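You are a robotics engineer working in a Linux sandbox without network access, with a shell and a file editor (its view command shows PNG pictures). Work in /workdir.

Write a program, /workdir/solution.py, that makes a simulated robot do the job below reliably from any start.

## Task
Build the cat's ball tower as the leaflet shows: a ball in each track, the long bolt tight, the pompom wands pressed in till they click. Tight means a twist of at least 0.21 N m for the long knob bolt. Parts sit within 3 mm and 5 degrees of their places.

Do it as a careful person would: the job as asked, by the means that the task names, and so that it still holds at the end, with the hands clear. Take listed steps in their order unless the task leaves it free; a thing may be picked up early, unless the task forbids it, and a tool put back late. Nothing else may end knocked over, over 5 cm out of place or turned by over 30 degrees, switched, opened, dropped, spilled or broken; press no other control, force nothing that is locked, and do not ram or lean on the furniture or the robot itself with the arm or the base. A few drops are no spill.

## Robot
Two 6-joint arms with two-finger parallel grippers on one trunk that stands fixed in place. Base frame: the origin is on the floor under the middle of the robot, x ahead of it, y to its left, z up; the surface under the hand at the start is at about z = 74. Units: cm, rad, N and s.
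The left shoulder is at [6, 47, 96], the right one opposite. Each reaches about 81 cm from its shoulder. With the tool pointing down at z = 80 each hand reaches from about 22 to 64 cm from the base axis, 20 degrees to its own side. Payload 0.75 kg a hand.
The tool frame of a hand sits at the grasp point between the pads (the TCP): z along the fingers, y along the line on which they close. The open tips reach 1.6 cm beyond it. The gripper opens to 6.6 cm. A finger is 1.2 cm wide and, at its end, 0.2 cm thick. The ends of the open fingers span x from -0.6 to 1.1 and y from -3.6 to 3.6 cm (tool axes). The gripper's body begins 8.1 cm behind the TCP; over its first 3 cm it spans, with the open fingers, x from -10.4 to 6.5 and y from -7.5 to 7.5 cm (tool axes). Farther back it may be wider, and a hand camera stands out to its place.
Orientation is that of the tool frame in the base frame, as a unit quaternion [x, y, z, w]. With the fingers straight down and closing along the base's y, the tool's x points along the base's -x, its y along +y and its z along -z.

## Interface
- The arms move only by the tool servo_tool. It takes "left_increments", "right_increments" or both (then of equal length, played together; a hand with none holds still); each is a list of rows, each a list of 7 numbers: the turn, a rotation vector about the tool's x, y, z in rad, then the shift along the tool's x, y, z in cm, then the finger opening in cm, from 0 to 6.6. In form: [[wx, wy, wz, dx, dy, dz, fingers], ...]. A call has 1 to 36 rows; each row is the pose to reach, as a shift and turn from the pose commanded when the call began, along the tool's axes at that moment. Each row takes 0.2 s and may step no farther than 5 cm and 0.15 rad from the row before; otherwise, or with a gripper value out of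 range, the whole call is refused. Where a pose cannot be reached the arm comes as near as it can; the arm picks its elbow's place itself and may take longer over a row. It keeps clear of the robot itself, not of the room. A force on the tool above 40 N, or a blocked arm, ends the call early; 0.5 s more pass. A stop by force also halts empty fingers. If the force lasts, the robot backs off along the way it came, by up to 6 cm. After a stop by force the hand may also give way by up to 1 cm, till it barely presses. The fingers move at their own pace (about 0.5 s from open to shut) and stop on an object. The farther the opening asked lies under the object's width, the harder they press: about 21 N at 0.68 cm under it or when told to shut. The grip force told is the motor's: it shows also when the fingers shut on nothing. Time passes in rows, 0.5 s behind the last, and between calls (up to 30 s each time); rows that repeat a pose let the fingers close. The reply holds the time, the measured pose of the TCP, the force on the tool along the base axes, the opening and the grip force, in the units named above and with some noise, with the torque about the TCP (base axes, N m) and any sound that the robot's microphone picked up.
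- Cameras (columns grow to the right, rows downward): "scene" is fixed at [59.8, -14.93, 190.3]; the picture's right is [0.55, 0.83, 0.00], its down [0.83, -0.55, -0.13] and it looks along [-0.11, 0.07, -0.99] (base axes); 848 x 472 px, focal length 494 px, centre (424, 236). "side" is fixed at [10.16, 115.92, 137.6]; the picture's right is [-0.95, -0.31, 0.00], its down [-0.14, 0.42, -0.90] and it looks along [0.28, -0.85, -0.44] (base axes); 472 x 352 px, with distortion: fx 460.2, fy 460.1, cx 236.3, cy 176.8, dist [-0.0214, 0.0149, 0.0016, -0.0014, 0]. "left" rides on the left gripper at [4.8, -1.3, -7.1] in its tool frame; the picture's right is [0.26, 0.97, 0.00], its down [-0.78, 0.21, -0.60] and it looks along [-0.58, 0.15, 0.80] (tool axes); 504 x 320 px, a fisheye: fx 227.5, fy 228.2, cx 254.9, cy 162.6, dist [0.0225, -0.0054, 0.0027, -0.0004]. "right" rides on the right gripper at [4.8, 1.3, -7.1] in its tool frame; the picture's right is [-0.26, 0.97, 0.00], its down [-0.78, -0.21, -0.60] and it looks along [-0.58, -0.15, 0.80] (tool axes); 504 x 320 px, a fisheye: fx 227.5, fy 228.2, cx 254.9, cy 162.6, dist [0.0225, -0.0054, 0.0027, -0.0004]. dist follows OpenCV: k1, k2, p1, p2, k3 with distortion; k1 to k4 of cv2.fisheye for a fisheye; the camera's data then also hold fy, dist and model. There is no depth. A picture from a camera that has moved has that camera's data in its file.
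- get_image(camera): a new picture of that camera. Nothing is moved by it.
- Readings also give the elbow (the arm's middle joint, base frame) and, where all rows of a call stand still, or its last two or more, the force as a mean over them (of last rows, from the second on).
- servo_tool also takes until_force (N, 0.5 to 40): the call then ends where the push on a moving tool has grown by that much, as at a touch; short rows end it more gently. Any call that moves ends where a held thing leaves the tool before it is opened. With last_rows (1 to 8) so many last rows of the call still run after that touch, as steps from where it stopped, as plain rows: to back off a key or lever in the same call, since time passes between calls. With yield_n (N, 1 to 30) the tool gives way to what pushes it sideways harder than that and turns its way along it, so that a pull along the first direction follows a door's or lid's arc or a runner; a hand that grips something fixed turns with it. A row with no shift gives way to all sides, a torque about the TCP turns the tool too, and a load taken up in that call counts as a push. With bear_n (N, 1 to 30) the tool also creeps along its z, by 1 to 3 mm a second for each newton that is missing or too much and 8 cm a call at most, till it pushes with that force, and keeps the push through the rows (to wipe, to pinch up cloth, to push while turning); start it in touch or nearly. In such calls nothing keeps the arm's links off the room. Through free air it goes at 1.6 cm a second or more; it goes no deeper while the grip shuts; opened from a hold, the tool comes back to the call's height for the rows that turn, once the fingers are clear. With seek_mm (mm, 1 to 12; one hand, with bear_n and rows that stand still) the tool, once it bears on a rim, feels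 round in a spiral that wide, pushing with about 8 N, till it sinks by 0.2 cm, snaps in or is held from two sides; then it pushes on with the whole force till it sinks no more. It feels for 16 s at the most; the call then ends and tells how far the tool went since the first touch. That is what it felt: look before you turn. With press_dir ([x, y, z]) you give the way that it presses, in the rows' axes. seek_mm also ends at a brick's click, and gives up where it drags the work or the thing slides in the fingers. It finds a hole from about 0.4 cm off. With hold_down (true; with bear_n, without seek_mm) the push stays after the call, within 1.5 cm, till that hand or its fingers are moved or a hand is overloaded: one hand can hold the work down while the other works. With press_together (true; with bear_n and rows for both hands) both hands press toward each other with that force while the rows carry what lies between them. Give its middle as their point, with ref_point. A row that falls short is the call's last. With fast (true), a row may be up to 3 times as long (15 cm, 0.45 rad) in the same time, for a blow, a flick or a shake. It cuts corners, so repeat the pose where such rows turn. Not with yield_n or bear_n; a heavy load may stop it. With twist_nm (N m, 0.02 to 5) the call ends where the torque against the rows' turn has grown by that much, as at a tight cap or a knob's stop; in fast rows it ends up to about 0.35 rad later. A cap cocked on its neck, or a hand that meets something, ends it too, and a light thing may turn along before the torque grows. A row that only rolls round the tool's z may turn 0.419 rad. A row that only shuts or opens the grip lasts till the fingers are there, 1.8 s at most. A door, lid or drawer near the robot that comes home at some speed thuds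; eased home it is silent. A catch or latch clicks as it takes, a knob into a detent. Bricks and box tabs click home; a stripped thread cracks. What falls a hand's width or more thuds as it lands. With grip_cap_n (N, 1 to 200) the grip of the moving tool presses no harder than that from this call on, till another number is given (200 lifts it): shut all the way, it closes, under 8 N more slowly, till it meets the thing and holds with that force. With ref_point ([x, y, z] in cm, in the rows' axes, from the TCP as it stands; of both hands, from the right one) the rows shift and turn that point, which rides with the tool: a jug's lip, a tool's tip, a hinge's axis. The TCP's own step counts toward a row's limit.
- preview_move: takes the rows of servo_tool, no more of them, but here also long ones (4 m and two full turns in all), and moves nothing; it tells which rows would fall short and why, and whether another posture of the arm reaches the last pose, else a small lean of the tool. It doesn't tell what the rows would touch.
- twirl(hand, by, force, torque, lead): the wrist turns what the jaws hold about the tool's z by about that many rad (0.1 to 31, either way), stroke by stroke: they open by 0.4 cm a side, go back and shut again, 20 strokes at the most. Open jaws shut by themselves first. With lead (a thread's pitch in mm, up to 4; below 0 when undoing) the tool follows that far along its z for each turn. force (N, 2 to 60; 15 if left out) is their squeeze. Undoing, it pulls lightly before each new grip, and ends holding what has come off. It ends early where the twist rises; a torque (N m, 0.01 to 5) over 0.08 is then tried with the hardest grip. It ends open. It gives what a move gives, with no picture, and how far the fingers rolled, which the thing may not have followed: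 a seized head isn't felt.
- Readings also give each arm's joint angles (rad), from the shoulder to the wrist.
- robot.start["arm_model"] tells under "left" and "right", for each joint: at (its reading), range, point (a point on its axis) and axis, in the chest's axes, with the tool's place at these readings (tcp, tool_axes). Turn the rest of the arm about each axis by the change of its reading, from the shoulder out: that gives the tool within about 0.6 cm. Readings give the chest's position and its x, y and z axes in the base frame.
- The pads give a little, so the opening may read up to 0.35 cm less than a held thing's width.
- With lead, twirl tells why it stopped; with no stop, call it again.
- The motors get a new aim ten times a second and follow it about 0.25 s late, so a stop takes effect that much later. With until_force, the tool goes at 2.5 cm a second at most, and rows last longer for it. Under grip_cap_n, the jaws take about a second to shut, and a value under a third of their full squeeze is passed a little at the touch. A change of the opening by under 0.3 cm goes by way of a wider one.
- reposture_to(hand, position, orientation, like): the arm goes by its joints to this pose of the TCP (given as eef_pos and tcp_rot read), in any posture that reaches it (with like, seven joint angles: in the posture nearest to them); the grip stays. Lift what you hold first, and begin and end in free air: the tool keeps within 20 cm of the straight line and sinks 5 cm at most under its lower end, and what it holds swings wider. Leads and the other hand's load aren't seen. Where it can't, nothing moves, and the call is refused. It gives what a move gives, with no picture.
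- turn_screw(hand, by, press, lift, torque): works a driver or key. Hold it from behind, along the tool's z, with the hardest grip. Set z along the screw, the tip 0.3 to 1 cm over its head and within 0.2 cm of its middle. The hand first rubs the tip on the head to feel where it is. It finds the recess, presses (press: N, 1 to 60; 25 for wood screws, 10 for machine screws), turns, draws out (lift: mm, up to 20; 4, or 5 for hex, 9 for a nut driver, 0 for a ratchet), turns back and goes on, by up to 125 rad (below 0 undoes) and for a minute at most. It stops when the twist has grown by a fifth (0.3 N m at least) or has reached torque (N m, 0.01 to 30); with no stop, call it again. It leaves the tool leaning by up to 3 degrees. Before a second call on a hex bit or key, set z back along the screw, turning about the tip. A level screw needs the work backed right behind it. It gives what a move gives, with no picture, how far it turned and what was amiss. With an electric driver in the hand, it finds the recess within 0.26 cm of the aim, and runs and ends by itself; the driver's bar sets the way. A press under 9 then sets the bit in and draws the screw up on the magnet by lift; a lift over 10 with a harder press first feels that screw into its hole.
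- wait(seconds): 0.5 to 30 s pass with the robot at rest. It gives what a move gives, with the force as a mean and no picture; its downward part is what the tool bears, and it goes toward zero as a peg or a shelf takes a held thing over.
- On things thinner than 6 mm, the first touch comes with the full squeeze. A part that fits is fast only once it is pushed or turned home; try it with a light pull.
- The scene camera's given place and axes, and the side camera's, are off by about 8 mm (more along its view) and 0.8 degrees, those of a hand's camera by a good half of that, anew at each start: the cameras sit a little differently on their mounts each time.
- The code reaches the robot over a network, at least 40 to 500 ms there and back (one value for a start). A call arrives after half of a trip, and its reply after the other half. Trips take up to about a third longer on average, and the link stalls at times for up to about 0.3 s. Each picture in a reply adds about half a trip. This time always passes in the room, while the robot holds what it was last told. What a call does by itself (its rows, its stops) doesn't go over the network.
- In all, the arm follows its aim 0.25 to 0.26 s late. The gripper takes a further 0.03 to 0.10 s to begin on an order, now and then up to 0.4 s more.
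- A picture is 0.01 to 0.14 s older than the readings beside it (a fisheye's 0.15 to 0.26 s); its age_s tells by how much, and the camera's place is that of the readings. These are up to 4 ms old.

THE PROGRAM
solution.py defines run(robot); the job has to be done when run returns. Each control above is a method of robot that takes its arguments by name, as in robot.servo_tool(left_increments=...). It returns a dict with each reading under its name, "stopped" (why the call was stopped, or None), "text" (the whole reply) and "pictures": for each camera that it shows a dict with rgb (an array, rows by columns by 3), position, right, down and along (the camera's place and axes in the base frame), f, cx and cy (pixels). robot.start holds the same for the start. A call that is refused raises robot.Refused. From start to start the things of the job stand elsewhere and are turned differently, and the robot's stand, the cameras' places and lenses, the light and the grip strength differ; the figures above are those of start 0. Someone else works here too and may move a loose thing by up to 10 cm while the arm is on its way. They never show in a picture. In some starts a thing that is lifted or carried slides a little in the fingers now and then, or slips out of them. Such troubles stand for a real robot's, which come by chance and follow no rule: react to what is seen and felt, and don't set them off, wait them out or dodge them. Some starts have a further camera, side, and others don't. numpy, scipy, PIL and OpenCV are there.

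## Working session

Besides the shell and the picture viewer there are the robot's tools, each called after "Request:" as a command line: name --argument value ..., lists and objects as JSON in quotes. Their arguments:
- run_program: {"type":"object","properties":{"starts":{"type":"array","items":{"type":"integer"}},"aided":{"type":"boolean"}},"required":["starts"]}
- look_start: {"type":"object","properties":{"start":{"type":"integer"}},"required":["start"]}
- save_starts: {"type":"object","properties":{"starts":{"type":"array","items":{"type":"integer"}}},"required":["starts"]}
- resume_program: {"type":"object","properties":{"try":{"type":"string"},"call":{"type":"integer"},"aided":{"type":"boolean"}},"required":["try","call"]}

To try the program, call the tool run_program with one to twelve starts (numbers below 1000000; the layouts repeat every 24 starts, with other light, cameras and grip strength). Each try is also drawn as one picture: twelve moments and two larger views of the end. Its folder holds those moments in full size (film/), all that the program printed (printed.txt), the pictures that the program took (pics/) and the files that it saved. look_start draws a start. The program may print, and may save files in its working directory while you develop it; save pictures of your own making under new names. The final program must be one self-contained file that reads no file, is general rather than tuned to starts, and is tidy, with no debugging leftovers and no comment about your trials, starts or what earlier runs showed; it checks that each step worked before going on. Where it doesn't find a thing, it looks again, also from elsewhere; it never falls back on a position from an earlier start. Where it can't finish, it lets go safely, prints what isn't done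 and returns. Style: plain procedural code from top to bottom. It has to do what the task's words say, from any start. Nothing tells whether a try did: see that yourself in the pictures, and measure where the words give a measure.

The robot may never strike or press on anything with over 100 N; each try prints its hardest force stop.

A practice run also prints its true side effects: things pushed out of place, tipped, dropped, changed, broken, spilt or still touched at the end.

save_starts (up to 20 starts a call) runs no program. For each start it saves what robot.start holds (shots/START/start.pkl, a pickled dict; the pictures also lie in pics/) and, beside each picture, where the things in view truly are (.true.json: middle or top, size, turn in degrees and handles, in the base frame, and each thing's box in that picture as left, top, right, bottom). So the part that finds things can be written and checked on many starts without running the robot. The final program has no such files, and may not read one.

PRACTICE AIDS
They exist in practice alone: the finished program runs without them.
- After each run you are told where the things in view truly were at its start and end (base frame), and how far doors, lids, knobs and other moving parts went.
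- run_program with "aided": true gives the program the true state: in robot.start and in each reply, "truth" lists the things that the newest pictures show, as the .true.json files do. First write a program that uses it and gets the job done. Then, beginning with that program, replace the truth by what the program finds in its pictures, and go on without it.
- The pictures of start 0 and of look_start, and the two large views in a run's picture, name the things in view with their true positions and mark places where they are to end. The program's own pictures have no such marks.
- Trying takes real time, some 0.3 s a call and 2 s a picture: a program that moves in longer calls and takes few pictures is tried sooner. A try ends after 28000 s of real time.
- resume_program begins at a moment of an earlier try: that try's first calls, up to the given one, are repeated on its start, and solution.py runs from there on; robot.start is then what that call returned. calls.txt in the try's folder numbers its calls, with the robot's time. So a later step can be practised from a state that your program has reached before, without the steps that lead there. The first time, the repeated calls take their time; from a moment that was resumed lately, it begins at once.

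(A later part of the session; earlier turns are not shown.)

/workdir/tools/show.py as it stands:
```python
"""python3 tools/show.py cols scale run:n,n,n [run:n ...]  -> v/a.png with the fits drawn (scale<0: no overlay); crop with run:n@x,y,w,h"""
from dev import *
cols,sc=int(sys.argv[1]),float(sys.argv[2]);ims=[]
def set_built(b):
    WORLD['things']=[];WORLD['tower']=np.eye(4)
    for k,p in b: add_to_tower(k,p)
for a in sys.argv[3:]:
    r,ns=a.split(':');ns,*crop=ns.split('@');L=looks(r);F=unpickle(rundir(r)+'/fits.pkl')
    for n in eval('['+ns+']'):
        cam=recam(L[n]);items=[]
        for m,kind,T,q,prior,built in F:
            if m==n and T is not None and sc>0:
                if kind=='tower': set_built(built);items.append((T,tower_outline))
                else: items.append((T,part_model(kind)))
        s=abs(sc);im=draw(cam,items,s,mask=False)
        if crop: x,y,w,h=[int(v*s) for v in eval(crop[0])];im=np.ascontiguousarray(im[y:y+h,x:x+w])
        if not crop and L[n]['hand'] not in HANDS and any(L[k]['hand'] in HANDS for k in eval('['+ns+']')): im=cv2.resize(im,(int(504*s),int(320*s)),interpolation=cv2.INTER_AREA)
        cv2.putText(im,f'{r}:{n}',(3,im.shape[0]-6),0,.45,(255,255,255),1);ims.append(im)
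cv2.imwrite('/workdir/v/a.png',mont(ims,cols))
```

```bash
cd /workdir && cat src/f_map.py src/e_plan.py
```

```text
# ---------------------------------------------------------------- the map of the table

CONVINCING = {"base": 0.5, "wide": 0.45, "narrow": 0.6, "roof": 0.6, "ball": 0.68, "wand": 0.68, "bolt": 0.55, "post": 0.72}


def part_model(kind):
    return lambda eye: outline(kind, eye, range(3))


def tower_outline(eye):
    """The edges in sight of all that is built, in the base's frame."""
    built = [thing for thing in things("built") if thing["kind"] != "ball"]
    discs = [thing for thing in built if thing["kind"] in DISCS]
    edges = []
    for thing in built:
        kind, place = thing["kind"], thing["place"]
        if kind == "bolt" or kind == "post" and place[2, 3] < discs[-1]["place"][2, 3]:
            continue
        own = outline(kind, apply(inverse(place), eye), range(3))
        for points, tangents, outward, name, reach in own[:1] if kind in DISCS and thing is not discs[-1] else own:
            edge = apply(place, points), tangents @ place[:3, :3].T, outward @ place[:3, :3].T, name, reach
            edges.append((edge, thing))
    points = np.vstack([edge[0] for edge, _ in edges])
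    hidden = np.zeros(len(points), bool)
    for thing in built:
        foreign = np.concatenate([np.full(len(edge[0]), owner is not thing) for edge, owner in edges])
        inward = inverse(thing["place"])
        for radius, bottom, top in SHAPES[thing["kind"]]:
            hidden |= foreign & pierces(apply(inward, eye), apply(inward, points), (radius + 0.08, bottom, top), 1.0)
    parts = np.split(hidden, np.cumsum([len(edge[0]) for edge, _ in edges])[:-1])
    return [only(edge, ~part) for (edge, _), part in zip(edges, parts)]


def move_tower(T):
    WORLD["tower"] = pose([*T[:2, 3], TABLE - SHAPES["base"][0][1]], rot_z(bearing(T[:3, 0])))
    for thing in things("built"):
        thing["T"] = WORLD["tower"] @ thing["place"]


def add_to_tower(kind, place):
    WORLD["things"].append({"kind": kind, "state": "built", "place": place, "T": WORLD["tower"] @ place})


def shift_map(shift):
    """A close look corrects the whole map, and in part the scene camera's place."""
    shift = np.array([*shift[:2], 0.0])
    WORLD["shift"] = np.clip(WORLD["shift"] + 0.5 * shift, -3.5, 3.5)
    WORLD["tower"], WORLD["table ends"] = shifted(WORLD["tower"], shift), WORLD["table ends"] + shift
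    for thing in WORLD["things"]:
        thing["T"] = shifted(thing["T"], shift)


def turn_tower(cam, T):
    """Turns the tower's pose about its axis onto the holes and pegs in the picture."""
    def model(eye):
        return [edge for edge in tower_outline(eye) if edge[3] in ("dark", "white", "pink")]

    turns = [T @ pose(R=rot_z(angle * DEG)) for angle in range(-60, 61, 4)]
    scores = np.ravel([match(cam, turned, model, np.zeros((1, 3)), 0.25) + np.zeros(1) for turned in turns])
    return turns[scores.argmax()] if scores.max() > scores[15] + 0.15 else T


def see_tower(hand, cam, before=(), still=False):
    """Finds the tower in a hand's picture, near where that hand saw it last, and sets the hand level by it.

    Before it stand parts (kind, pose, margin in pixels). For a hand that has kept still, the tower can only have slid.
    """
    arm, view = ARMS[hand], dict(cam, free=cam["free"].copy())
    for part in before:
        cover_part(view, *part)
    guess = arm["tower"]
    spread = [0.3, 0.3, 0.002, 1e-4, 1e-4, DEG] if still else [2, 2, 2, DEG, DEG, 4 * DEG]
    T, quality = fit(view, guess, tower_outline, spread)
    if quality < 0.7:
        rough = search(view, guess, tower_outline, 3.5, 0.5, (0.0,) if still else (-0.8, 0.0, 0.8))
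        T, quality = best_of((T, quality), fit(view, rough, tower_outline, spread, reaches=(14, 10, 6, 4, 2)))
    if not still:
        T, quality = best_of((T, quality), fit(view, turn_tower(view, T), tower_outline, spread, reaches=(5, 3, 2)))
    keep_fit(cam, "tower", T, quality, guess)  # dev
    if quality < 0.4:
        raise Trouble("the tower is not where it was")
    if not still or length(step_to(guess, T) * [1, 1, 0, 0, 0, 3]) > 0.12:
        arm["tower"] = level_hand(hand, cam, T)


def scene_view(robot, name="scene"):
    cam = camera(listen(robot.get_image(camera=name))["pictures"][name])
    if name == "scene":
        cam["T"] = shifted(cam["T"], WORLD["shift"])
    for hand in HANDS:
        cover_arm(cam, hand, 1.0)
    keep_look(cam, name)  # dev
    return cam


def top_disc():
    return [thing for thing in things("built") if thing["kind"] in DISCS][-1]


def before_disc(cam, point, among):
    eye = cam["T"][:3, 3]
    return any(pierces(apply(inverse(disc["T"]), eye), apply(inverse(disc["T"]), [point]), SHAPES[disc["kind"]][0])[0]
               for disc in among if disc["kind"] in DISCS)


def over_tower(cam, point):
    return before_disc(cam, point, things("built"))


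def has_pompom(cam, T):
    """Tells a wand's foot from a post."""
    return sample(cue(cam, "pink"), project(cam, apply(T, np.outer([-1, 1], POMPOM_HEIGHT * UP)))).max() > 0.7


def loose_in(cam, kind, area):
    """Loose things of a kind in a picture, on the table or left on top of the tower, the likeliest first."""
    top = top_disc()
    found = [pair for pair in spot(cam, kind, area) if not over_tower(cam, pair[1][:3, 3])]
    if kind != "ball":
        reach = 4 if kind in DISCS else SHAPES[top["kind"]][0][0]
        ground = top["T"][2, 3] + (3.5 if kind in DISCS else -GROOVE / 2)
        found += [(score - 0.06, T) for score, T in spot(cam, kind, around(top["T"][:3, 3], reach), ground)
                  if over_tower(cam, T[:3, 3])]
    found = [{"kind": kind, "state": "loose", "T": T, "score": score - 0.25 * (kind == "post" and has_pompom(cam, T))}
             for score, T in found]
    return sorted(found, key=lambda thing: 0.08 * failures_at(thing) - thing["score"])


def failures_at(thing):
    return sum(kind == thing["kind"] and length((place - thing["T"][:3, 3])[:2]) < 2 for kind, place in WORLD["failures"])


def holders_in(cam, area):
    """The bolt's tall holder in the scene camera's picture or, till it is known, all bores that may be its top."""
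    top = BOARD - SHAPES["tube"][0][1]
    if "tube pixel" in WORLD:
        return [{"kind": "tube", "state": "fixed", "T": pose(at_height(cam, WORLD["tube pixel"], top))}]
    return [{"kind": "tube", "state": "doubtful", "T": pose(point)} for point in spot_bores(cam, area, top)
            if not before_disc(cam, point, WORLD["things"])]


def survey(robot):
    """With both arms out of the way, maps the tower and all loose parts anew."""
    for hand in empty_first():
        park(robot, hand)
    cam = scene_view(robot)
    for span, step in ((2.5, 0.4), (14, 0.7)):
        rough = search(cam, WORLD["tower"], tower_outline, span, step)
        T, quality = fit(cam, rough, tower_outline, [2, 2, 0.3, 0.01, 0.01, 0.1], reaches=(4, 3, 2))
        if quality > 0.6:
            move_tower(T)
            break
    keep_fit(cam, "tower", T, quality)  # dev
    WORLD["things"] = things("built") + things("fixed", "mast")
    WORLD["view"] = cam
    middle = WORLD["middle"] + WORLD["shift"]
    WORLD["table ends"] = TABLE_ENDS + middle * [1, 1, 0]
    WORLD["area"] = area = np.array([middle[0] - 26, middle[0] + 19, middle[1] - 64, middle[1] + 58])
    foot = spot_leaflet(cam, middle)
    if foot is not None:
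        WORLD["things"].append({"kind": "leaflet", "state": "fixed", "T": pose(foot, rot_y(-75 * DEG)) @ pose([8, 0, 0])})
    for thing in things("built"):
        if thing["kind"] not in DISCS + ("ball",):
            cover_part(cam, thing["kind"], thing["T"], 1)
    for kind, count in COUNTS.items():
        wanted = count - len(things("built", kind))
        for k, thing in enumerate(loose_in(cam, kind, area)[:wanted + 2] if wanted else []):
            if k < wanted and thing["score"] > CONVINCING[kind]:
                WORLD["things"].append(thing)
                keep_fit(cam, kind, thing["T"], thing["score"], quiet=True)  # dev
                if kind not in DISCS:
                    cover_part(cam, kind, thing["T"], 0)
            elif kind == "post" and thing["score"] > 0.66 and thing["T"][2, 2] > 0.9 and not on_tower(thing["T"]):
                WORLD["things"].append(dict(thing, state="doubtful"))
    WORLD["things"] += holders_in(cam, area)
    note("survey", {k: [int(100 * t["score"]) for t in things("loose", k)] for k in COUNTS}, len(things("doubtful")))  # dev


def look_down(robot, hand, point, distance, lean=5):
    """A picture of a place from above, or None where this hand cannot take one."""
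    toward = bearing(point - ARMS[hand]["shoulder"])
    ways = np.array([(turn, each, more) for turn in (0, -30, 30) for each in (5, 15, 25, 35, 45) for more in (0, 6, 12, 18)])
    tools = np.array([drawn_back(pinching(point, aim(toward + turn * DEG, each * DEG)), distance + more)
                      for turn, each, more in ways])
    cost = effort(hand, tools, 6.6) + ((ways[:, 1] - lean) / 30) ** 2 + ways[:, 2] / 3
    if not np.isfinite(cost.min()):
        return None
    park(robot, other(hand))
    ARMS[hand].update(opening=6.6, tower=WORLD["tower"])
    travel(robot, hand, tools[cost.argmin()])
    return look(robot, hand)


def nearest_hand(point):
    return min(HANDS, key=lambda hand: length(point - ARMS[hand]["shoulder"]))


def other_views(robot, area):
    """Pictures of the table from elsewhere: the side camera's if there is one, then the hands' all over it."""
    if "side" in robot.start["pictures"]:
        yield scene_view(robot, "side"), area
    for y in np.arange(area[2] + 14, area[3] - 8, 18):
        for x in (area[0] + 9, area[1] - 17):
            point = np.array([x, y, GROUND])
            cam = look_down(robot, nearest_hand(point), point, 20)
            if cam is not None:
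                yield cam, np.clip(around(point, 18), area[[0, 0, 2, 2]], area[[1, 1, 3, 3]])


def hunt(robot, kind):
    """Looks from elsewhere for a part that the scene camera does not show clearly."""
    for thing in loose_in(WORLD["view"], kind, WORLD["area"])[:1]:
        if thing["score"] > 0.45 and not failures_at(thing):
            WORLD["things"].append(thing)
            return
    for cam, area in other_views(robot, WORLD["area"]):
        for thing in things("built") + things("loose"):
            if thing["kind"] not in DISCS:
                cover_part(cam, thing["kind"], thing["T"], 8)
        for thing in loose_in(cam, kind, area)[:1]:
            if thing["score"] > CONVINCING[kind] - 0.1 and failures_at(thing) < 2:
                WORLD["things"].append(thing)
                return
    raise Trouble(f"no {kind} is to be seen")


def find_holder(robot):
    """Tells the bolt's tall holder, which the hands must keep clear of, from the low ones that look alike from above."""
    shifts, model = grid(2.5, 0.1), part_model("tube")
    for thing in sorted(things("doubtful", "tube"), key=lambda bore: bore["T"][0, 3] < WORLD["tower"][0, 3])[:6]:
        point = thing["T"][:3, 3]
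        cam = look_down(robot, nearest_hand(point), point, 9, 20)
        if cam is not None:
            rough = shifted(thing["T"], shifts[agreement(cam, thing["T"], model, shifts).argmax()])
            T, quality = fit(cam, rough, model, [1, 1, 0.5, DEG, DEG, 0.1], reaches=(4, 3, 2))
            keep_fit(cam, "tube", T, quality, thing["T"])  # dev
            if quality > 0.52:
                WORLD["tube pixel"] = project(WORLD["view"], point)
                return


def find_base(robot):
    """Starts the map with the base, which each hand then measures from close by."""
    for hand in HANDS:
        park(robot, hand)
    area = np.array([25.0, 80.0, -60.0, 50.0])
    score, T = spot(scene_view(robot), "base", area, TABLE)[0]
    views = other_views(robot, area)
    while score < CONVINCING["base"]:
        cam, part = next(views, (None, None))
        if cam is None:
            raise Trouble("no base is to be seen")
        score, T = spot(cam, "base", part, TABLE)[0]
    WORLD.update(things=[], middle=T[:3, 3] - WORLD["shift"])
    move_tower(T)
    add_to_tower("base", np.eye(4))
    survey(robot)
    near = nearest_hand(T[:3, 3])
    for hand in (other(near), near):
        cam = look_down(robot, hand, WORLD["tower"][:3, 3] - 8 * (hand != near) * unit(T[:3, 3] - ARMS[hand]["shoulder"]), 11)
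        T, quality = fit_disc(cam, WORLD["tower"], "base", 6) if cam else (None, 0)
        keep_fit(cam, "base", T, quality, WORLD["tower"])  # dev
        if quality > 0.5:
            T = level_hand(hand, cam, T)
        elif hand == near:
            raise Trouble("the base's holes are not to be seen")
    shift_map(T[:3, 3] - WORLD["tower"][:3, 3])
    move_tower(T)


# ---------------------------------------------------------------- keeping clear of things
# A thing is a dict of kind, pose T and state: loose, held, built, fixed, or doubtful for a holder of unknown height.

WORLD = {"things": [], "shift": np.zeros(3), "failures": [], "free places": [], "brought": False, "idle twists": []}
DICE = np.random.default_rng(0)
BRUSH = -0.4
# Boxes (least and greatest corner) that the arms stay out of: the robot's own bench, and what adjoins the table's ends.
BENCH = np.array([(-30, -70, 0), (18.5, 70, 86)])
TABLE_ENDS = np.array([[(-200, -200, 0), (200, -69, 250)], [(-10, 60, 0), (200, 200, 89)]])


def things(state, kind=None):
    return [thing for thing in WORLD["things"] if thing["state"] == state and kind in (None, thing["kind"])]


def solids(kind):
    """A thing as hollow cylinders: inner radius, outer radius, bottom, top."""
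    if kind in HUB:
        radius, bottom, top = SHAPES[kind][0]
        return [(-9, HUB[kind], bottom, top), (-9, radius, bottom, -GROOVE), (radius - RIM, radius, bottom, top)]
    return [(-9, *cylinder) for cylinder in SHAPES[kind]]


def distance_to(kind, T, spheres):
    local = apply(inverse(T), spheres[..., :3])
    r, z = np.hypot(local[..., 0], local[..., 1]), local[..., 2]
    least = np.inf
    for inner, outer, bottom, top in solids(kind):
        across, along = np.maximum(inner - r, r - outer), np.maximum(bottom - z, z - top)
        gap = np.hypot(np.maximum(across, 0), np.maximum(along, 0)) + np.minimum(np.maximum(across, along), 0)
        least = np.minimum(least, (gap - spheres[..., 3]).min(-1))
    return least


def between(a, b):
    """The least gap between each set of spheres in a and the spheres b."""
    gaps = cdist(a[..., :3].reshape(-1, 3), b[:, :3]) - b[:, 3]
    return (gaps.min(1).reshape(a.shape[:-1]) - a[..., 3]).min(-1)


def from_fingers(tools, points, narrowest, widest):
    """How far points stay from the fingers of each tool, at all openings between two."""
    x, y, z = np.moveaxis((points - tools[:, None, :3, 3]) @ tools[:, :3, :3], -1, 0)
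    x0, x1, y0, y1 = (np.interp(-z, -FINGER[:, 0], column) for column in FINGER.T[1:])
    return np.max([x0 - x, x - x1, narrowest / 2 + y0 - abs(y), abs(y) - widest / 2 - y1, z - FINGER[0, 0], -8 - z], 0).min(1)


def part_spheres(kind):
< truncated lines 319-320 >
..., bottom, _ = SHAPES[kind][0]
        centres = np.vstack([circle(bottom / 2 * UP, r, int(3 * r), "", 0)[0] for r in (radius - 1, radius - 4.5)])
        return np.c_[centres, np.full(len(centres), 1.1)]
    if kind == "ball":
        return np.array([[0, 0, 0, BALL]])
    return np.array([(0, 0, z, radius) for radius, bottom, top in SHAPES[kind]
                     for z in np.linspace(bottom + radius, top - radius, 2 + int(top - bottom))])


def underside(kind, T):
    """The point under a part's middle, level with its lowest point."""
    spheres = placed(T, part_spheres(kind))
    return np.array([*spheres[:, :2].mean(0), (spheres[:, 2] - spheres[:, 3]).min()])


def room_for(hand, tools, gap, skip=None, load=None, partner=False):
    """How far the arm stays from the table, the things and the other arm, for each of these tool poses."""
    body = hand_spheres(gap)
    body[:, 3] += 0.7 * (body[:, 3] > 0)
    if load is not None:
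        body = np.vstack([body, placed(load["grip"], part_spheres(load["kind"]))])
    spheres = np.concatenate([placed(tools, body), link_spheres(hand, tools)], -2)
    solid = spheres[0, :, 3] > 0
    room = (spheres[..., 2] - spheres[..., 3] - np.where(solid, BOARD, TABLE - 2)).min(-1)
    for least, greatest in [BENCH, *WORLD.get("table ends", [])]:
        outside = length(spheres[..., :3] - np.clip(spheres[..., :3], least, greatest))
        room = np.minimum(room, (outside - spheres[..., 3]).min(-1) - 1)
    low, high = spheres[..., :3].min((0, 1)), spheres[..., :3].max((0, 1))
    for thing in WORLD["things"]:
        centre, size = thing["T"][:3, 3], np.abs(SHAPES[thing["kind"]]).max()
        if thing is not skip and thing["state"] != "held" and length(centre - np.clip(centre, low, high)) < size + 7:
            gap = distance_to(thing["kind"], thing["T"], spheres)
            room = np.minimum(room, np.maximum(gap - 0.3, 0.2 + 0.03 * gap) if thing["state"] == "doubtful" else gap)
    far = ARMS[other(hand)]
    others = [placed(far["tool"], PALM), link_spheres(other(hand), far["tool"])]
    if not partner:
        others.append(placed(far["tool"], hand_spheres(far["gap"])[::4] + [0, 0, 0, 1]))
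        if far["load"]:
            others.append(placed(far["tool"] @ far["load"]["grip"], part_spheres(far["load"]["kind"])))
    return np.minimum(room, between(spheres[:, solid | (np.arange(len(solid)) % 4 == 0)], np.vstack(others)) - 1)


def effort(hand, tools, gap, backs=(), rises=(), **options):
    """A cost for each tool pose, with the ways drawn back and raised from it; infinite where the arm cannot go."""
    flat = tools.reshape(-1, 4, 4)
    stations = np.array([flat] + [drawn_back(flat, back) for back in backs] + [pose(rise * UP) @ flat for rise in rises])
    cost = strain(hand, stations).max(0)
    room = np.full(len(flat), 3.0)
    for poses in stations:
        alive = np.isfinite(cost) & (room > BRUSH)
        if alive.any():
            room[alive] = np.minimum(room[alive], room_for(hand, poses[alive], gap, **options))
    cost += np.where(room > BRUSH, 1.2 / np.maximum(room, 0.2) - 0.4 + 30 * np.maximum(0.2 - room, 0), np.inf)
    return (cost + 0.15 * (joints(hand, flat)[:, [3, 5]] ** 2).sum(1)).reshape(tools.shape[:-2])


def route(hand, start, goal):
    """By how much the way between two poses lacks room, and its joint path.

    It goes over the lowest height that keeps clear, and if need be swings round where the arm is folded most.
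    """
    arm, best = ARMS[hand], (np.inf, None)
    even = np.linspace(0, 1, 30)[:, None]
    outward = length(goal[:2, 3] - arm["shoulder"][:2]) > length(start[:2, 3] - arm["shoulder"][:2])
    folded = np.clip(1.5 * even - 0.5 * ((np.arange(6) > 0) == outward), 0, 1)
    for height, shares in product((0, 84, 89, 94, 100, 106, 112, 119), (even, folded)):
        up, down = (joints(hand, line(T, raised(T, max(height - T[2, 3], 0)), 10)) for T in (start, goal))
        path = np.vstack([up, up[-1] + shares * (down[-1] - up[-1]), down[::-1]])
        path = np.clip(ndimage.uniform_filter1d(np.pad(path, ((2, 2), (0, 0)), "edge"), 5, 0, mode="nearest"), LOWEST, HIGHEST)
        path[:, 2] = np.maximum(path[:, 2], min(0.65, path[0, 2], path[-1, 2]))
        tools = np.array([tool_pose(hand, q) for q in path])
        room = room_for(hand, tools, max(arm["gap"], arm["opening"]), load=arm["load"])
        ends = [room[k] + 0.25 * length(length((tools - tools[k]) * [5, 5, 5, 1])) - 0.4 for k in (0, -1)]
        lack = (np.minimum(np.min(ends, 0), 3.0) - room).max()
        if lack < best[0] - 0.1:
            best = (lack, path)
        if lack <= 0:
            break
    if best[0] > 0: note("route", hand, height, best[0])  # dev
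    return best


def home(hand):
    """The arm folded back over the robot's own bench; with a part in it the hand stays over the table, beside the tower."""
    side, shoulder = 1 if hand == "right" else -1, ARMS[hand]["shoulder"]
    if not ARMS[hand]["load"]:
        return pose(shoulder + [-3, 23 * side, 10], aim(97 * DEG * side))
    point = np.array([*WORLD["middle"][:2], 99]) - [7, 30 * side, 0]
    return pose(point, aim(bearing(point - shoulder), (55 if ARMS[hand]["load"]["kind"] == "bolt" else 15) * DEG))


def travel(robot, hand, goal):
    """A move through free air, by way of the arm's home if the direct way is too tight."""
    arm = ARMS[hand]
    lack, path = route(hand, arm["tool"], goal)
    if lack > 1:
        lacks, legs = zip(route(hand, arm["tool"], home(hand)), route(hand, home(hand), goal))
        if max(lacks) < lack - 0.5:
            path = np.vstack(legs)
    follow(robot, hand, paced(hand, path, 3.2 if arm["load"] else 4.4))


def park(robot, hand):
    if length((ARMS[hand]["tool"] - home(hand))[:3, 3]) > 3:
        travel(robot, hand, home(hand))


def empty_first():
    return sorted(HANDS, key=lambda hand: ARMS[hand]["load"] is not None)


# ---------------------------------------------------------------- ways to hold a part

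HEADINGS = np.arange(36) * 10 * DEG
TURNS = np.array([pose(R=rot_z(heading)) for heading in HEADINGS])
FLIP = pose(R=rot_x(np.pi))
HAND_OVER, PUT_DOWN = 5.0, 20.0
BOLT_RELEASE = 0.4


def styles(kind):
    """Ways to hold a part: upside down or not, the pinched point, the lean in degrees, a cost to fit it so, and any roll."""
    if kind in HUB:
        return [(0, (0, side * (SHAPES[kind][0][0] - RIM / 2), -0.85), lean, (lean / 22) ** 2)
                for side in (-1, 1) for lean in (-12, 0, 12, 22, 32, 40)]
    if kind == "roof":
        return [(0, (0, 0, 0.8), lean, (lean / 30) ** 2) for lean in (0, 10, 20, 28, 35, 42)]
    if kind == "ball":
        return ([(flip, (0, 0, 0), lean, 0) for flip in (0, 1) for lean in (0, 15, 28, 38, 46, 53, 60)]
                + [(0, -short * aim(0, lean * DEG)[:, 2], lean, 2, roll)
                   for short in (0, 0.3, 0.6, 1.7) for lean in (44, 49, 53, 57) for roll in (-150, -130, -45, -25, 0, 25, 45, 130, 150)])
    if kind == "bolt":
        return ([(0, (0.1, 0, -14.3), lean, ((lean - 55) / 8) ** 2) for lean in (53, 58, 64)]
                + [(0, (np.sign(lean) * (0.6 - 0.035 * down), 0, -down), lean, np.inf)
                   for down in (8.0, 6.0, 10.0, 4.5, 12.0, 3.0, 14.0) for lean in (60, 75, 90, 105, 118, -65, -90, -115)])
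    across = (60, 75, 90, 105, 120, -60, -75, -90, -105, -120)
    if kind == "wand":
        return ([(0, (0, 0, 0.55), lean, ((lean - 33) / 10) ** 2) for lean in (30, 38, 46, 52)]
                + [(0, (0, 0, -0.9), lean, np.inf) for lean in (108, 120, 135, 150, -108, -120, -135, -150)]
                + [(0, (0, 0, 0.7), lean, np.inf) for lean in across])
    return ([(flip, (0, 0, up), lean, ((lean - 32) / 13) ** 2 + 3 * (up - 0.8))
             for flip in (0, 1) for up in (0.8, 1.1) for lean in (12, 23, 31, 38, 45)]
            + [(flip, (0, 0, 1.05), lean, np.inf) for flip in (0, 1) for lean in across])


def grasps(kind):
    """Tool poses in the part's frame, by style and heading."""
    return np.array([(FLIP if flip else np.eye(4)) @ TURNS @ pinching(point, aim(0, lean * DEG) @ rot_z(sum(roll) * DEG))
                     for flip, point, lean, _, *roll in styles(kind)])


def placings(kind, place, grip):
    """All poses in the tower's frame in which a part is in its place."""
    if kind == "ball":
        turns = np.array([pose(R=aim(heading, lean * DEG) @ grip[:3, :3]) for heading in HEADINGS[::2] for lean in (10, 25, 40)])
        return np.vstack([pose(turn[:3, :3] @ place[:3, 3]) @ turns for turn in TURNS[::3]])
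    return place @ (TURNS[::12] if kind in DISCS else TURNS)


def out_of_sight(point, eyes):
    """From which of these places a post, a wand or the knob hides a point; all in the tower's frame."""
    hidden = np.zeros(len(eyes), bool)
    for thing in things("built"):
        inward = inverse(thing["place"])
        for radius, bottom, top in SHAPES[thing["kind"]] if thing["kind"] in LYING else []:
            hidden |= pierces(apply(inward, point), apply(inward, eyes), (radius + 0.5, bottom - 1.5, top), 1.0)
    return hidden


def placing_effort(hand, kind, poses, grasp):
    tools = WORLD["tower"] @ poses @ grasp
    if kind == "bolt":
        lowest = BOLT_RELEASE - apply(grasp, PINCH)[2]
        return effort(hand, pose(lowest * UP) @ tools, 1.5, backs=(4,), rises=(4, 7))
    cost = effort(hand, tools, WIDTHS[kind] + 0.9, backs=(3,), rises=(5,))
    if kind in ("post", "wand"):
        mouth = apply(poses[0], (SHAPES[kind][0][1] + PIN) * UP)
        cost += 5 * out_of_sight(mouth, (poses @ grasp @ ARMS[hand]["mount"])[:, :3, 3])
    return cost + 8 * (1 + tools[..., 2, 2]) if kind == "ball" else cost


def fitting_costs(kind, place):
    """For each hand and grasp, the cost of fitting the part with it."""
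    table, costs = grasps(kind), {}
    for hand in HANDS:
        costs[hand], known = np.full(table.shape[:2], np.inf), {}
        for k, (_, point, lean, cost, *_) in enumerate(styles(kind)):
            if kind in DISCS:
                costs[hand][k] = cost + np.tile(placing_effort(hand, kind, place, table[k]).reshape(3, 12).min(0), 3)
            elif np.isfinite(cost):
                key = kind == "ball" or (point, lean)
                if key not in known:
                    # The part may come to sit a little steeper in the fingers than planned, which costs reach.
                    planned, steeper = (pinching(point, aim(0, (lean - less) * DEG)) for less in (0, 5))
                    planned, steeper = (placing_effort(hand, kind, placings(kind, place, inverse(grasp)), grasp).min()
                                        for grasp in (planned, steeper))
                    known[key] = planned + 6 * np.isinf(steeper)
                costs[hand][k] = cost + known[key]
    return costs


def cost_to_go(kind, costs, hand):
    """The cost of getting a part fitted from each grasp: at once, by the other hand, handed back, or put down first."""
    passed, returned = HAND_OVER + costs[other(hand)].min(), 2 * HAND_OVER + costs[hand].min()
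    if kind == "wand":
        # Two hands share a wand's foot only with one high and one low on it, and it is fitted from high.
        low = np.array([[style[1][2] < 0] for style in styles(kind)])
        passed, returned = np.where(low, passed, np.inf), np.where(low, np.inf, returned)
    return np.minimum(costs[hand], np.minimum(np.minimum(passed, returned), PUT_DOWN + min(map(np.min, costs.values()))))


def best_grasp(hand, thing, costs, chance, near=None):
    """The cheapest way for this hand to take a loose thing: its cost and the tool's pose in the thing's frame."""
    kind = thing["kind"]
    table = grasps(kind)
    tools = thing["T"] @ table
    dig = underside(kind, thing["T"])[2] - placed(tools, hand_spheres(WIDTHS[kind] + 0.8))[..., 2].min(-1)
    usable = (tools[..., 2, 2] < (-0.4 if kind == "ball" else -0.45)) & (np.abs(tools[..., 2, 1]) < 0.66) & (dig < 0.3)
    cost = np.full(usable.shape, np.inf)
    if usable.any():
        cost[usable] = effort(hand, tools[usable], WIDTHS[kind] + 1.0, backs=(2, 5, 9), rises=(5,), skip=thing)
    cost += cost_to_go(kind, costs, hand) + 5 * (1 + tools[..., 2, 2]) + 4 * np.abs(tools[..., 2, 1]) + 6 * np.maximum(dig, 0)
    cost += chance * DICE.random(cost.shape)
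    if kind == "ball":
        cost += 30 * length(table[..., :3, :3] @ PINCH + table[..., :3, 3]) ** 2
    if near is not None:
        cost += np.minimum(3 * np.abs(tools - near)[..., :3, :3].max((-1, -2)), 1)
    best = np.unravel_index(cost.argmin(), cost.shape)
    return cost[best], table[best]


def plan_meeting(giver, costs):
    """Where one hand holds a part out over the table, and the grasp with which the other takes it; or None."""
    taker, thing = other(giver), ARMS[giver]["load"]
    kind, grip = thing["kind"], thing["grip"]
    table, cost = grasps(kind).reshape(-1, 4, 4), cost_to_go(kind, costs, taker).ravel()
    cost[cost >= PUT_DOWN + min(map(np.min, costs.values()))] = np.inf
    holder = placed(inverse(grip), hand_spheres(ARMS[giver]["gap"]))
    openings = WIDTHS[kind], WIDTHS[kind] + 2.2
    apart = np.min([between(placed(table, hand_spheres(opening)), holder) for opening in openings]
                   + [from_fingers(table, holder[:, :3], *openings)], 0)
    cost = np.where(apart > 0.3, cost + 3.5 / np.clip(apart, 0.3, 3), np.inf)
    keep = np.isfinite(cost) & (cost < cost.min() + 5)
    table, cost = table[keep], cost[keep]

    count, tower = 1500, WORLD["tower"][:3, 3]
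    near = tower[0] - (8 if kind in DISCS else 15)
    points = DICE.uniform([near, max(tower[1] + 14, -12), 83], [near + 14, 24, 99], (count, 3))
    if kind in DISCS:
        parts = np.array([pose(point, rot_z(DICE.uniform(0, 2 * np.pi))) for point in points])
    else:
        turns = DICE.uniform([-50, 20, -170], [50, 115, 170], (count, 3)) * DEG
        parts = np.array([pinching(point, aim(bearing(point - ARMS[giver]["shoulder"]) + a, b) @ rot_z(c)) @ grip
                          for point, (a, b, c) in zip(points, turns)])
    giving = effort(giver, parts @ inverse(grip), WIDTHS[kind] + 1.5, backs=(5,), load=thing, partner=True)
    giving += 0.12 * (points[:, 2] - 83)
    chosen = np.argsort(giving)[:300]
    tools = parts[chosen, None] @ table
    total = giving[chosen, None] + cost
    total = total + strain(taker, drawn_back(tools, -2.5)) / 2 + 4 * np.maximum(tools[..., 2, :3] @ [-0.3, 0, 0.95] + 0.35, 0)
    rough = total + strain(taker, tools) + 0.15 * (joints(taker, tools)[..., [3, 5]] ** 2).sum(-1)
    rows, columns = np.unravel_index(np.argsort(rough, None)[:500], rough.shape)
    if not len(rows):
        return None
    total = total[rows, columns] + effort(taker, tools[rows, columns], WIDTHS[kind] + 2.5, backs=(5, 10), partner=True)
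    if not np.isfinite(total.min()):
        return None
    best = total.argmin()
    note("meeting", total[best], parts[chosen[rows[best]]][:3, 3])  # dev
    return parts[chosen[rows[best]]] @ inverse(grip), table[columns[best]]
```

```bash
cd /workdir && cat src/a_head.py src/k_main.py src/d_find.py
```

```text
"""Builds the cat's ball tower.

Lengths are in cm, angles in rad unless named in degrees, and poses are 4 x 4 matrices in the base frame.
"""
from itertools import product

import cv2
import numpy as np
from scipy import ndimage
from scipy.optimize import nnls
from scipy.spatial.distance import cdist
from scipy.spatial.transform import Rotation

HANDS = ("left", "right")
UP = np.array([0.0, 0.0, 1.0])
DEG = np.pi / 180
TABLE = 74.0
BOARD = 74.9
GROUND = (TABLE + BOARD) / 2

# Every thing is a stack of cylinders (radius, bottom, top) about its own z.
SHAPES = {
    "base": [(11.8, -2.8, 0.0)],
    "wide": [(10.0, -2.0, 0.0)],
    "narrow": [(8.6, -2.0, 0.0)],
    "roof": [(7.0, -2.2, 0.0), (1.5, 0.0, 1.4)],
    "post": [(0.51, -2.35, -1.45), (0.81, -1.45, 1.45), (0.51, 1.45, 2.35)],
    "ball": [(1.1, -1.8, 1.8), (1.8, -1.1, 1.1)],
    "bolt": [(0.27, -18.7, -0.8), (1.5, -0.8, 0.8)],
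    "wand": [(0.51, -2.05, -1.15), (0.81, -1.15, 1.1), (0.35, 1.1, 4.8), (1.3, 4.8, 7.5)],
    "shaft": [(0.28, -18.7, -12.7), (0.28, -12.7, -6.7), (0.28, -6.7, -0.8)],
    "thread": [(0.29, -18.7, -15.8)],
    "knob": [(1.5, -0.8, 0.8)],
    "tower": [(10.0, 0.0, 5.0), (8.6, 5.0, 10.0), (3.2, 10.0, 14.0)],
    "mast": [(2.3, 0.0, 16.0)],
    "tube": [(0.9, -8.5, 0.0)],
    "leaflet": [(26.0, -2.0, 0.0)],
}
DISCS = ("base", "wide", "narrow", "roof")
COUNTS = {"base": 1, "wide": 1, "narrow": 1, "roof": 1, "ball": 3, "wand": 3, "bolt": 1, "post": 9}
WIDTHS = {"wide": 0.4, "narrow": 0.4, "roof": 3.0, "ball": 3.6, "wand": 1.6, "bolt": 0.6, "post": 1.6}
HUB = {"base": 7.2, "wide": 5.4, "narrow": 4.0}
GROOVE, RIM, BEVEL = 1.5, 0.4, 0.08
PIN = 0.9
POST_RING = 2.4
WAND_RING = 5.0
BALL = 1.8
POMPOM, POMPOM_HEIGHT = 1.37, 6.15
SHAFT = 17.9
TIGHT = 0.21
# By how much the bolt's twist grows once the knob bears, in N m a rad.
TWIST_RISE = 0.17


# ---------------------------------------------------------------- geometry

def unit(v):
    v = np.asarray(v, float)
    return v / np.maximum(np.linalg.norm(v, axis=-1, keepdims=True), 1e-12)


def length(v):
    return np.linalg.norm(v, axis=-1)


def wrap(angle, period=2 * np.pi):
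    return (angle + period / 2) % period - period / 2


def bearing(v):
    return np.arctan2(v[1], v[0])


def level(angle):
    angle = np.asarray(angle, float)
    return np.stack([np.cos(angle), np.sin(angle), 0 * angle], -1)


def rot_x(a):
    c, s = np.cos(a), np.sin(a)
    return np.array([[1, 0, 0], [0, c, -s], [0, s, c]])


def rot_y(a):
    c, s = np.cos(a), np.sin(a)
    return np.array([[c, 0, s], [0, 1, 0], [-s, 0, c]])


def rot_z(a):
    c, s = np.cos(a), np.sin(a)
    return np.array([[c, -s, 0], [s, c, 0], [0, 0, 1]])


def rot(vector):
    return cv2.Rodrigues(np.array(vector, float))[0]


def rotvec(R):
    return Rotation.from_matrix(R[:3, :3]).as_rotvec()


def swing(a, b):
    """The shortest turn that takes direction a to direction b."""
    axis = np.cross(a, b)
    return rot(unit(axis) * np.arctan2(length(axis), np.dot(a, b)))


def pose(position=(0, 0, 0), R=None):
    T = np.eye(4)
    T[:3, 3] = position
    if R is not None:
        T[:3, :3] = R
    return T


def inverse(T):
    return np.linalg.inv(T)


def apply(T, points):
    return np.asarray(points, float) @ T[:3, :3].T + T[:3, 3]


def shifted(T, shift):
    return pose(T[:3, 3] + shift, T[:3, :3])


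def raised(T, height):
    return shifted(T, height * UP)


def nudged(T, step):
    return pose(T[:3, 3] + step[:3], rot(step[3:]) @ T[:3, :3])


def step_to(A, B):
    return np.r_[B[:3, 3] - A[:3, 3], rotvec(B[:3, :3] @ A[:3, :3].T)]


# ---------------------------------------------------------------- the job

def farthest_first(points):
    tower = WORLD["tower"]
    shoulder = ARMS[nearest_hand(tower[:3, 3])]["shoulder"]
    return sorted(points, key=lambda point: -length(apply(tower, point) - shoulder))


def leaflet_steps():
    """The parts in the leaflet's order, each with its place."""
    steps = []
    for floor, (below, above) in enumerate(zip(DISCS, DISCS[1:])):
        top = 5.0 * floor
        steps += [("post", pose(hole + (top + 1.5) * UP)) for hole in farthest_first(hole_places(below))]
        steps.append(("ball", pose([(HUB[below] + SHAPES[below][0][0] - RIM) / 2, 0, top - GROOVE + BALL])))
        steps.append((above, pose((top + 3.0 - SHAPES[above][0][1]) * UP)))
    roof = steps[-1][1][2, 3]
    steps.append(("bolt", pose((roof + 2.2) * UP)))
    return steps + [("wand", pose(hole + (roof + 1.2) * UP)) for hole in farthest_first(hole_places("roof"))]


def fit_part(robot, kind, place):
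    """Gets one part into its place, unless the last one that left the fingers has come to sit there."""
    action = {"post": fit_post, "ball": fit_ball, "bolt": fit_bolt, "wand": fit_wand}.get(kind, fit_disc_on_posts)
    there = WORLD["brought"] and not any(arm["load"] for arm in ARMS.values()) and in_place(robot, kind, place)
    if not there and not action(robot, kind, place):
        raise Trouble(f"the {kind} does not sit in its place")
    WORLD["brought"] = False
    SOUNDS.clear()
    add_to_tower(kind, place)


def back_off(robot):
    """Gets both hands out of whatever they are near."""
    for hand in empty_first():
        arm = ARMS[hand]
        if arm["load"] and arm["load"]["kind"] == "wand" and clicked():
            let_go(robot, hand)
        load = arm["load"]
        if not load and arm["opening"] < arm["gap"] + 0.1 and arm["gap"] < 6:
            fingers(robot, hand, arm["gap"] + 0.8, grip_cap_n=200)
        if room_for(hand, arm["tool"][None], arm["gap"], load=load)[0] > 3:
            continue
        goal = drawn_back(arm["tool"], 4)
        if load:
            foot, top = underside(load["kind"], arm["tool"] @ load["grip"]), top_disc()["T"][:3, 3]
            goal = raised(arm["tool"], max(4, (top[2] + 5 - foot[2]) * (length((foot - top)[:2]) < 4)))
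        glide(robot, hand, goal, 1.5)


def keep_trying(robot, action, *details):
    """Does one step, beginning anew with a fresh look at the table after each mishap."""
    for attempt in range(10):
        try:
            if attempt:
                back_off(robot)
            if things("built"):
                survey(robot)
            for hand in HANDS:
                if ARMS[hand]["load"] and attempt % 2 == 0:
                    set_down(robot, hand)
                    survey(robot)
            return action(robot, *details)
        except MISHAPS as mishap:
            note("TROUBLE", mishap, "" if isinstance(mishap, Trouble) else traceback.format_exc())  # dev
            DEV["troubles"].append(str(mishap))  # dev
            if len(DEV["troubles"]) > DEV["patience"]: raise  # dev
            last = mishap
    raise last


def clear_hands(robot):
    """Puts down what is still held and takes both arms away from the work."""
    for attempt in range(4):
        try:
            if attempt or any(arm["load"] for arm in ARMS.values()):
                back_off(robot)
            for hand in empty_first():
                if ARMS[hand]["load"]:
                    set_down(robot, hand)
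                park(robot, hand)
            return
        except MISHAPS as mishap:
            print(f"Clearing the hands: {mishap}")


def run(robot):
    robot = Spy(robot); DEV["truth"] = robot.truth  # dev
    set_up_arms(robot)
    try:
        keep_trying(robot, find_base)
        keep_trying(robot, find_holder)
        WORLD["steps"] = leaflet_steps()  # dev
        for kind, place in leaflet_steps():
            keep_state(len(things("built")) - 1)  # dev
            keep_trying(robot, fit_part, kind, place)
            if kind == "bolt":
                keep_state("tighten")  # dev
                keep_trying(robot, tighten_bolt, place)
        print("The tower is built.")
    except MISHAPS as mishap:
        missing = {kind: count - len(things("built", kind)) for kind, count in COUNTS.items() if kind != "base"}
        parts = ", ".join(f"{count} x {kind}" for kind, count in missing.items() if count)
        print(f"Not done, as {mishap}. Still to be fitted: {parts}.")
    clear_hands(robot)
    keep_state("end"); print(len(things("built")) - 1, len(DEV["troubles"]))  # dev


# ---------------------------------------------------------------- finding things

# What stands out on each thing: its cue, its radius, its place on the thing's axis and how much it has to stand out.
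MARKS = {"ball": ("red", BALL, 0, 0.25), "wand": ("pink", POMPOM, POMPOM_HEIGHT, 0.35), "bolt": ("dark", 1.2, 0, 0.25),
         "post": ("white", 1.0, 0, 0.2)}
LYING = {"post": (0.8, 0.0), "wand": (1.25, 4 * DEG), "bolt": (1.5, 4 * DEG)}


def top_view(cam, image, area, z, step):
    """A picture laid out on a level plane, and where each of its pixels lies."""
    x, y = np.meshgrid(np.arange(area[0], area[1], step), np.arange(area[2], area[3], step), indexing="ij")
    points = np.stack([x, y, np.full_like(x, z)], -1)
    return sample(image, project(cam, points)), points


def around(centre, reach):
    return np.array([centre[0] - reach, centre[0] + reach, centre[1] - reach, centre[1] + reach])


def inside(area, point):
    return area[0] <= point[0] <= area[1] and area[2] <= point[1] <= area[3]


def peaks(cam, kind, area, z):
    """The places at this height where a patch of the size of a thing's mark stands out, the clearest first."""
    name, radius, _, least = MARKS[kind]
    padded = area + 2 * radius * np.array([-1, 1, -1, 1])
    view, points = top_view(cam, np.dstack([cue(cam, name) * cam["free"], cam["free"]]), padded, z, radius / 4)
    near, far = (cv2.GaussianBlur(view, (0, 0), sigma) for sigma in (2.0, 5.0))
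    contrast = (near[..., 0] - near[..., 1] * far[..., 0] / (far[..., 1] + 1e-6)) / np.maximum(near[..., 1], 0.8)
    top = (contrast > least) & (contrast == ndimage.maximum_filter(contrast, 7))
    return [point for point in points[top][np.argsort(-contrast[top])] if inside(area, point)]


def resting_poses(cam, kind, pixel, ground):
    """The ways in which a thing may rest with its mark on this pixel: one list standing and one lying."""
    mark = MARKS[kind][2] * UP
    ways = []
    if kind != "bolt":
        ways.append([pose(at_height(cam, pixel, ground - SHAPES[kind][0][1] + mark[2]) - mark)])
    if kind in LYING:
        height, slope = LYING[kind]
        point = at_height(cam, pixel, ground + height)
        turns = [rot_z(heading) @ rot_y(slope - np.pi / 2) for heading in streaks(cam, kind, point)]
        ways.append([pose(point - R @ mark, R) for R in turns])
    return ways


def streaks(cam, kind, point):
    """The two headings along which a lying thing most likely stretches from its mark."""
    name, width, along = {"post": ("white", 1.3, np.linspace(-1.8, 1.8, 7)), "wand": ("white", 1.3, np.linspace(4.8, 7.4, 7)),
                          "bolt": ("steel", 0.75, np.linspace(2, 17, 31))}[kind]
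    headings = np.arange(0, 360, 1.5) * DEG
    line = point + (level(headings) - LYING[kind][1] * UP)[:, None] * along[:, None]
    pixels = project(cam, line + width / 3 * np.arange(-5, 6)[:, None, None, None] * level(headings + np.pi / 2)[:, None])
    values, free = sample(cue(cam, name), pixels), sample(cam["free"], pixels).min(0) > 0.99
    ridge = (np.clip(values[3:8] - np.maximum(values[:5], values[6:]), -0.5, 1.2) * free).mean(2).max(0)
    ridge[ridge < ndimage.maximum_filter1d(ridge, 21, mode="wrap")] = -1
    return headings[np.argsort(-ridge)[:1 if kind == "post" else 2]]


def size_up(cam, kind, pixel, ground):
    """The best resting pose for a thing whose mark shows at this pixel, and how well it fits."""
    def model(eye):
        return outline(kind, eye)

    best = (-1.0, None)
    for poses in resting_poses(cam, kind, pixel, ground):
        for rough in poses:
            tilt = 0.02 if rough[2, 2] < 0.5 else 0.01
            T, quality = fit(cam, search(cam, rough, model, 0.8, 0.2), model, [2, 2, 0.4, tilt, tilt, 0.2],
                                rough, (4, 2), 0)
            best = max(best, ((quality + match(cam, T, model, np.zeros((1, 3)), 0.3)[0]) / 2, T), key=lambda b: b[0])
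    return best


def spot_disc(cam, kind, area, z):
    def rings(eye):
        return outline(kind, eye)

    places = top_view(cam, cam["free"], area, z, 0.9)[1].reshape(-1, 3)
    middle = places.mean(0)
    rough = pose(places[match(cam, pose(middle), lambda eye: rings(eye)[:2], places - middle, 0.8).argmax()])
    T, quality = fit(cam, search(cam, rough, rings, 1.5, 0.3), rings, [3, 3, 0.4, 0.02, 0.02, 0.1], None, (6, 4, 2), 0)
    return [((quality + match(cam, T, rings, np.zeros((1, 3)), 0.3)[0]) / 2, turn_to_holes(cam, T, kind)[0])]


def spot(cam, kind, area, ground=GROUND):
    """All that looks like this kind of thing in a picture: pairs of score and pose, the best first."""
    if kind in DISCS:
        return spot_disc(cam, kind, area, ground - SHAPES[kind][0][1])
    places = peaks(cam, kind, area, ground + (1.5 if kind == "bolt" else MARKS[kind][2] - SHAPES[kind][0][1]))
    seen = [size_up(cam, kind, project(cam, place), ground) for place in places[:25]]
    found = []
    for score, T in sorted(seen, key=lambda pair: -pair[0]):
        if score > 0.15 and all(length(T[:3, 3] - known[:3, 3]) > 1.6 for _, known in found):
            found.append((score, T))
    return found


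def spot_bores(cam, area, z):
    """Pale wooden rings round a dark bore, as on top of the trays' holders, taken to lie at this height; the clearest first."""
    def on_ring(image, radius, percent):
        ring = np.abs(np.hypot(*np.indices((2 * radius + 1,) * 2) - radius) - radius) < 0.5
        return ndimage.percentile_filter(image, percent, footprint=ring)

    view, points = top_view(cam, np.dstack([cam["rgb"], cam["free"]]), area, z, 0.2)
    r, g, b, free = np.moveaxis(view, -1, 0)
    bright = np.log(r + g + b + 25)
    rim = on_ring(bright * ((free > 0.99) & (g > 0.62 * r) & (g < 1.08 * r) & (b > 0.3 * r) & (b < 0.97 * g)), 3, 25)
    depth = np.minimum(rim - bright, 2 * (rim - on_ring(bright, 8, 40))) * (free > 0.99)
    top = (depth > 0.28) & (depth == ndimage.maximum_filter(depth, 9))
    return points[top][np.argsort(-depth[top])]


def spot_leaflet(cam, base):
    """The leaflet's foot: the near side of the large white sheet beyond the base."""
    view, points = top_view(cam, cam["rgb"], around(base + [24, 0, 0], 12) + [0, 0, -20, 20], TABLE, 0.5)
    paper = (view.min(2) > 0.7 * view.max(2)) & (view.min(2) > 70)
    labels, count = ndimage.label(ndimage.binary_opening(ndimage.binary_closing(paper), iterations=2))
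    if not count:
        return None
    sheet = points[np.isin(labels, np.flatnonzero(np.bincount(labels.ravel())[1:] > 80) + 1)]
    return np.array([np.percentile(sheet[:, 0], 2), np.median(sheet[:, 1]), TABLE]) if len(sheet) else None
```

```bash
cd /workdir && ls runs/016_start86* | head; grep -n "TROUBLE\|pick post\|survey" runs/016_start86/printed.txt | tail -40; python3 tools/show.py 2 1.5 016_86:157,158,159,160
```

```text
calls.txt
film
film.png
fits.pkl
log.txt
looks.pkl
moves.pkl
pics
printed.txt
solution.py
```

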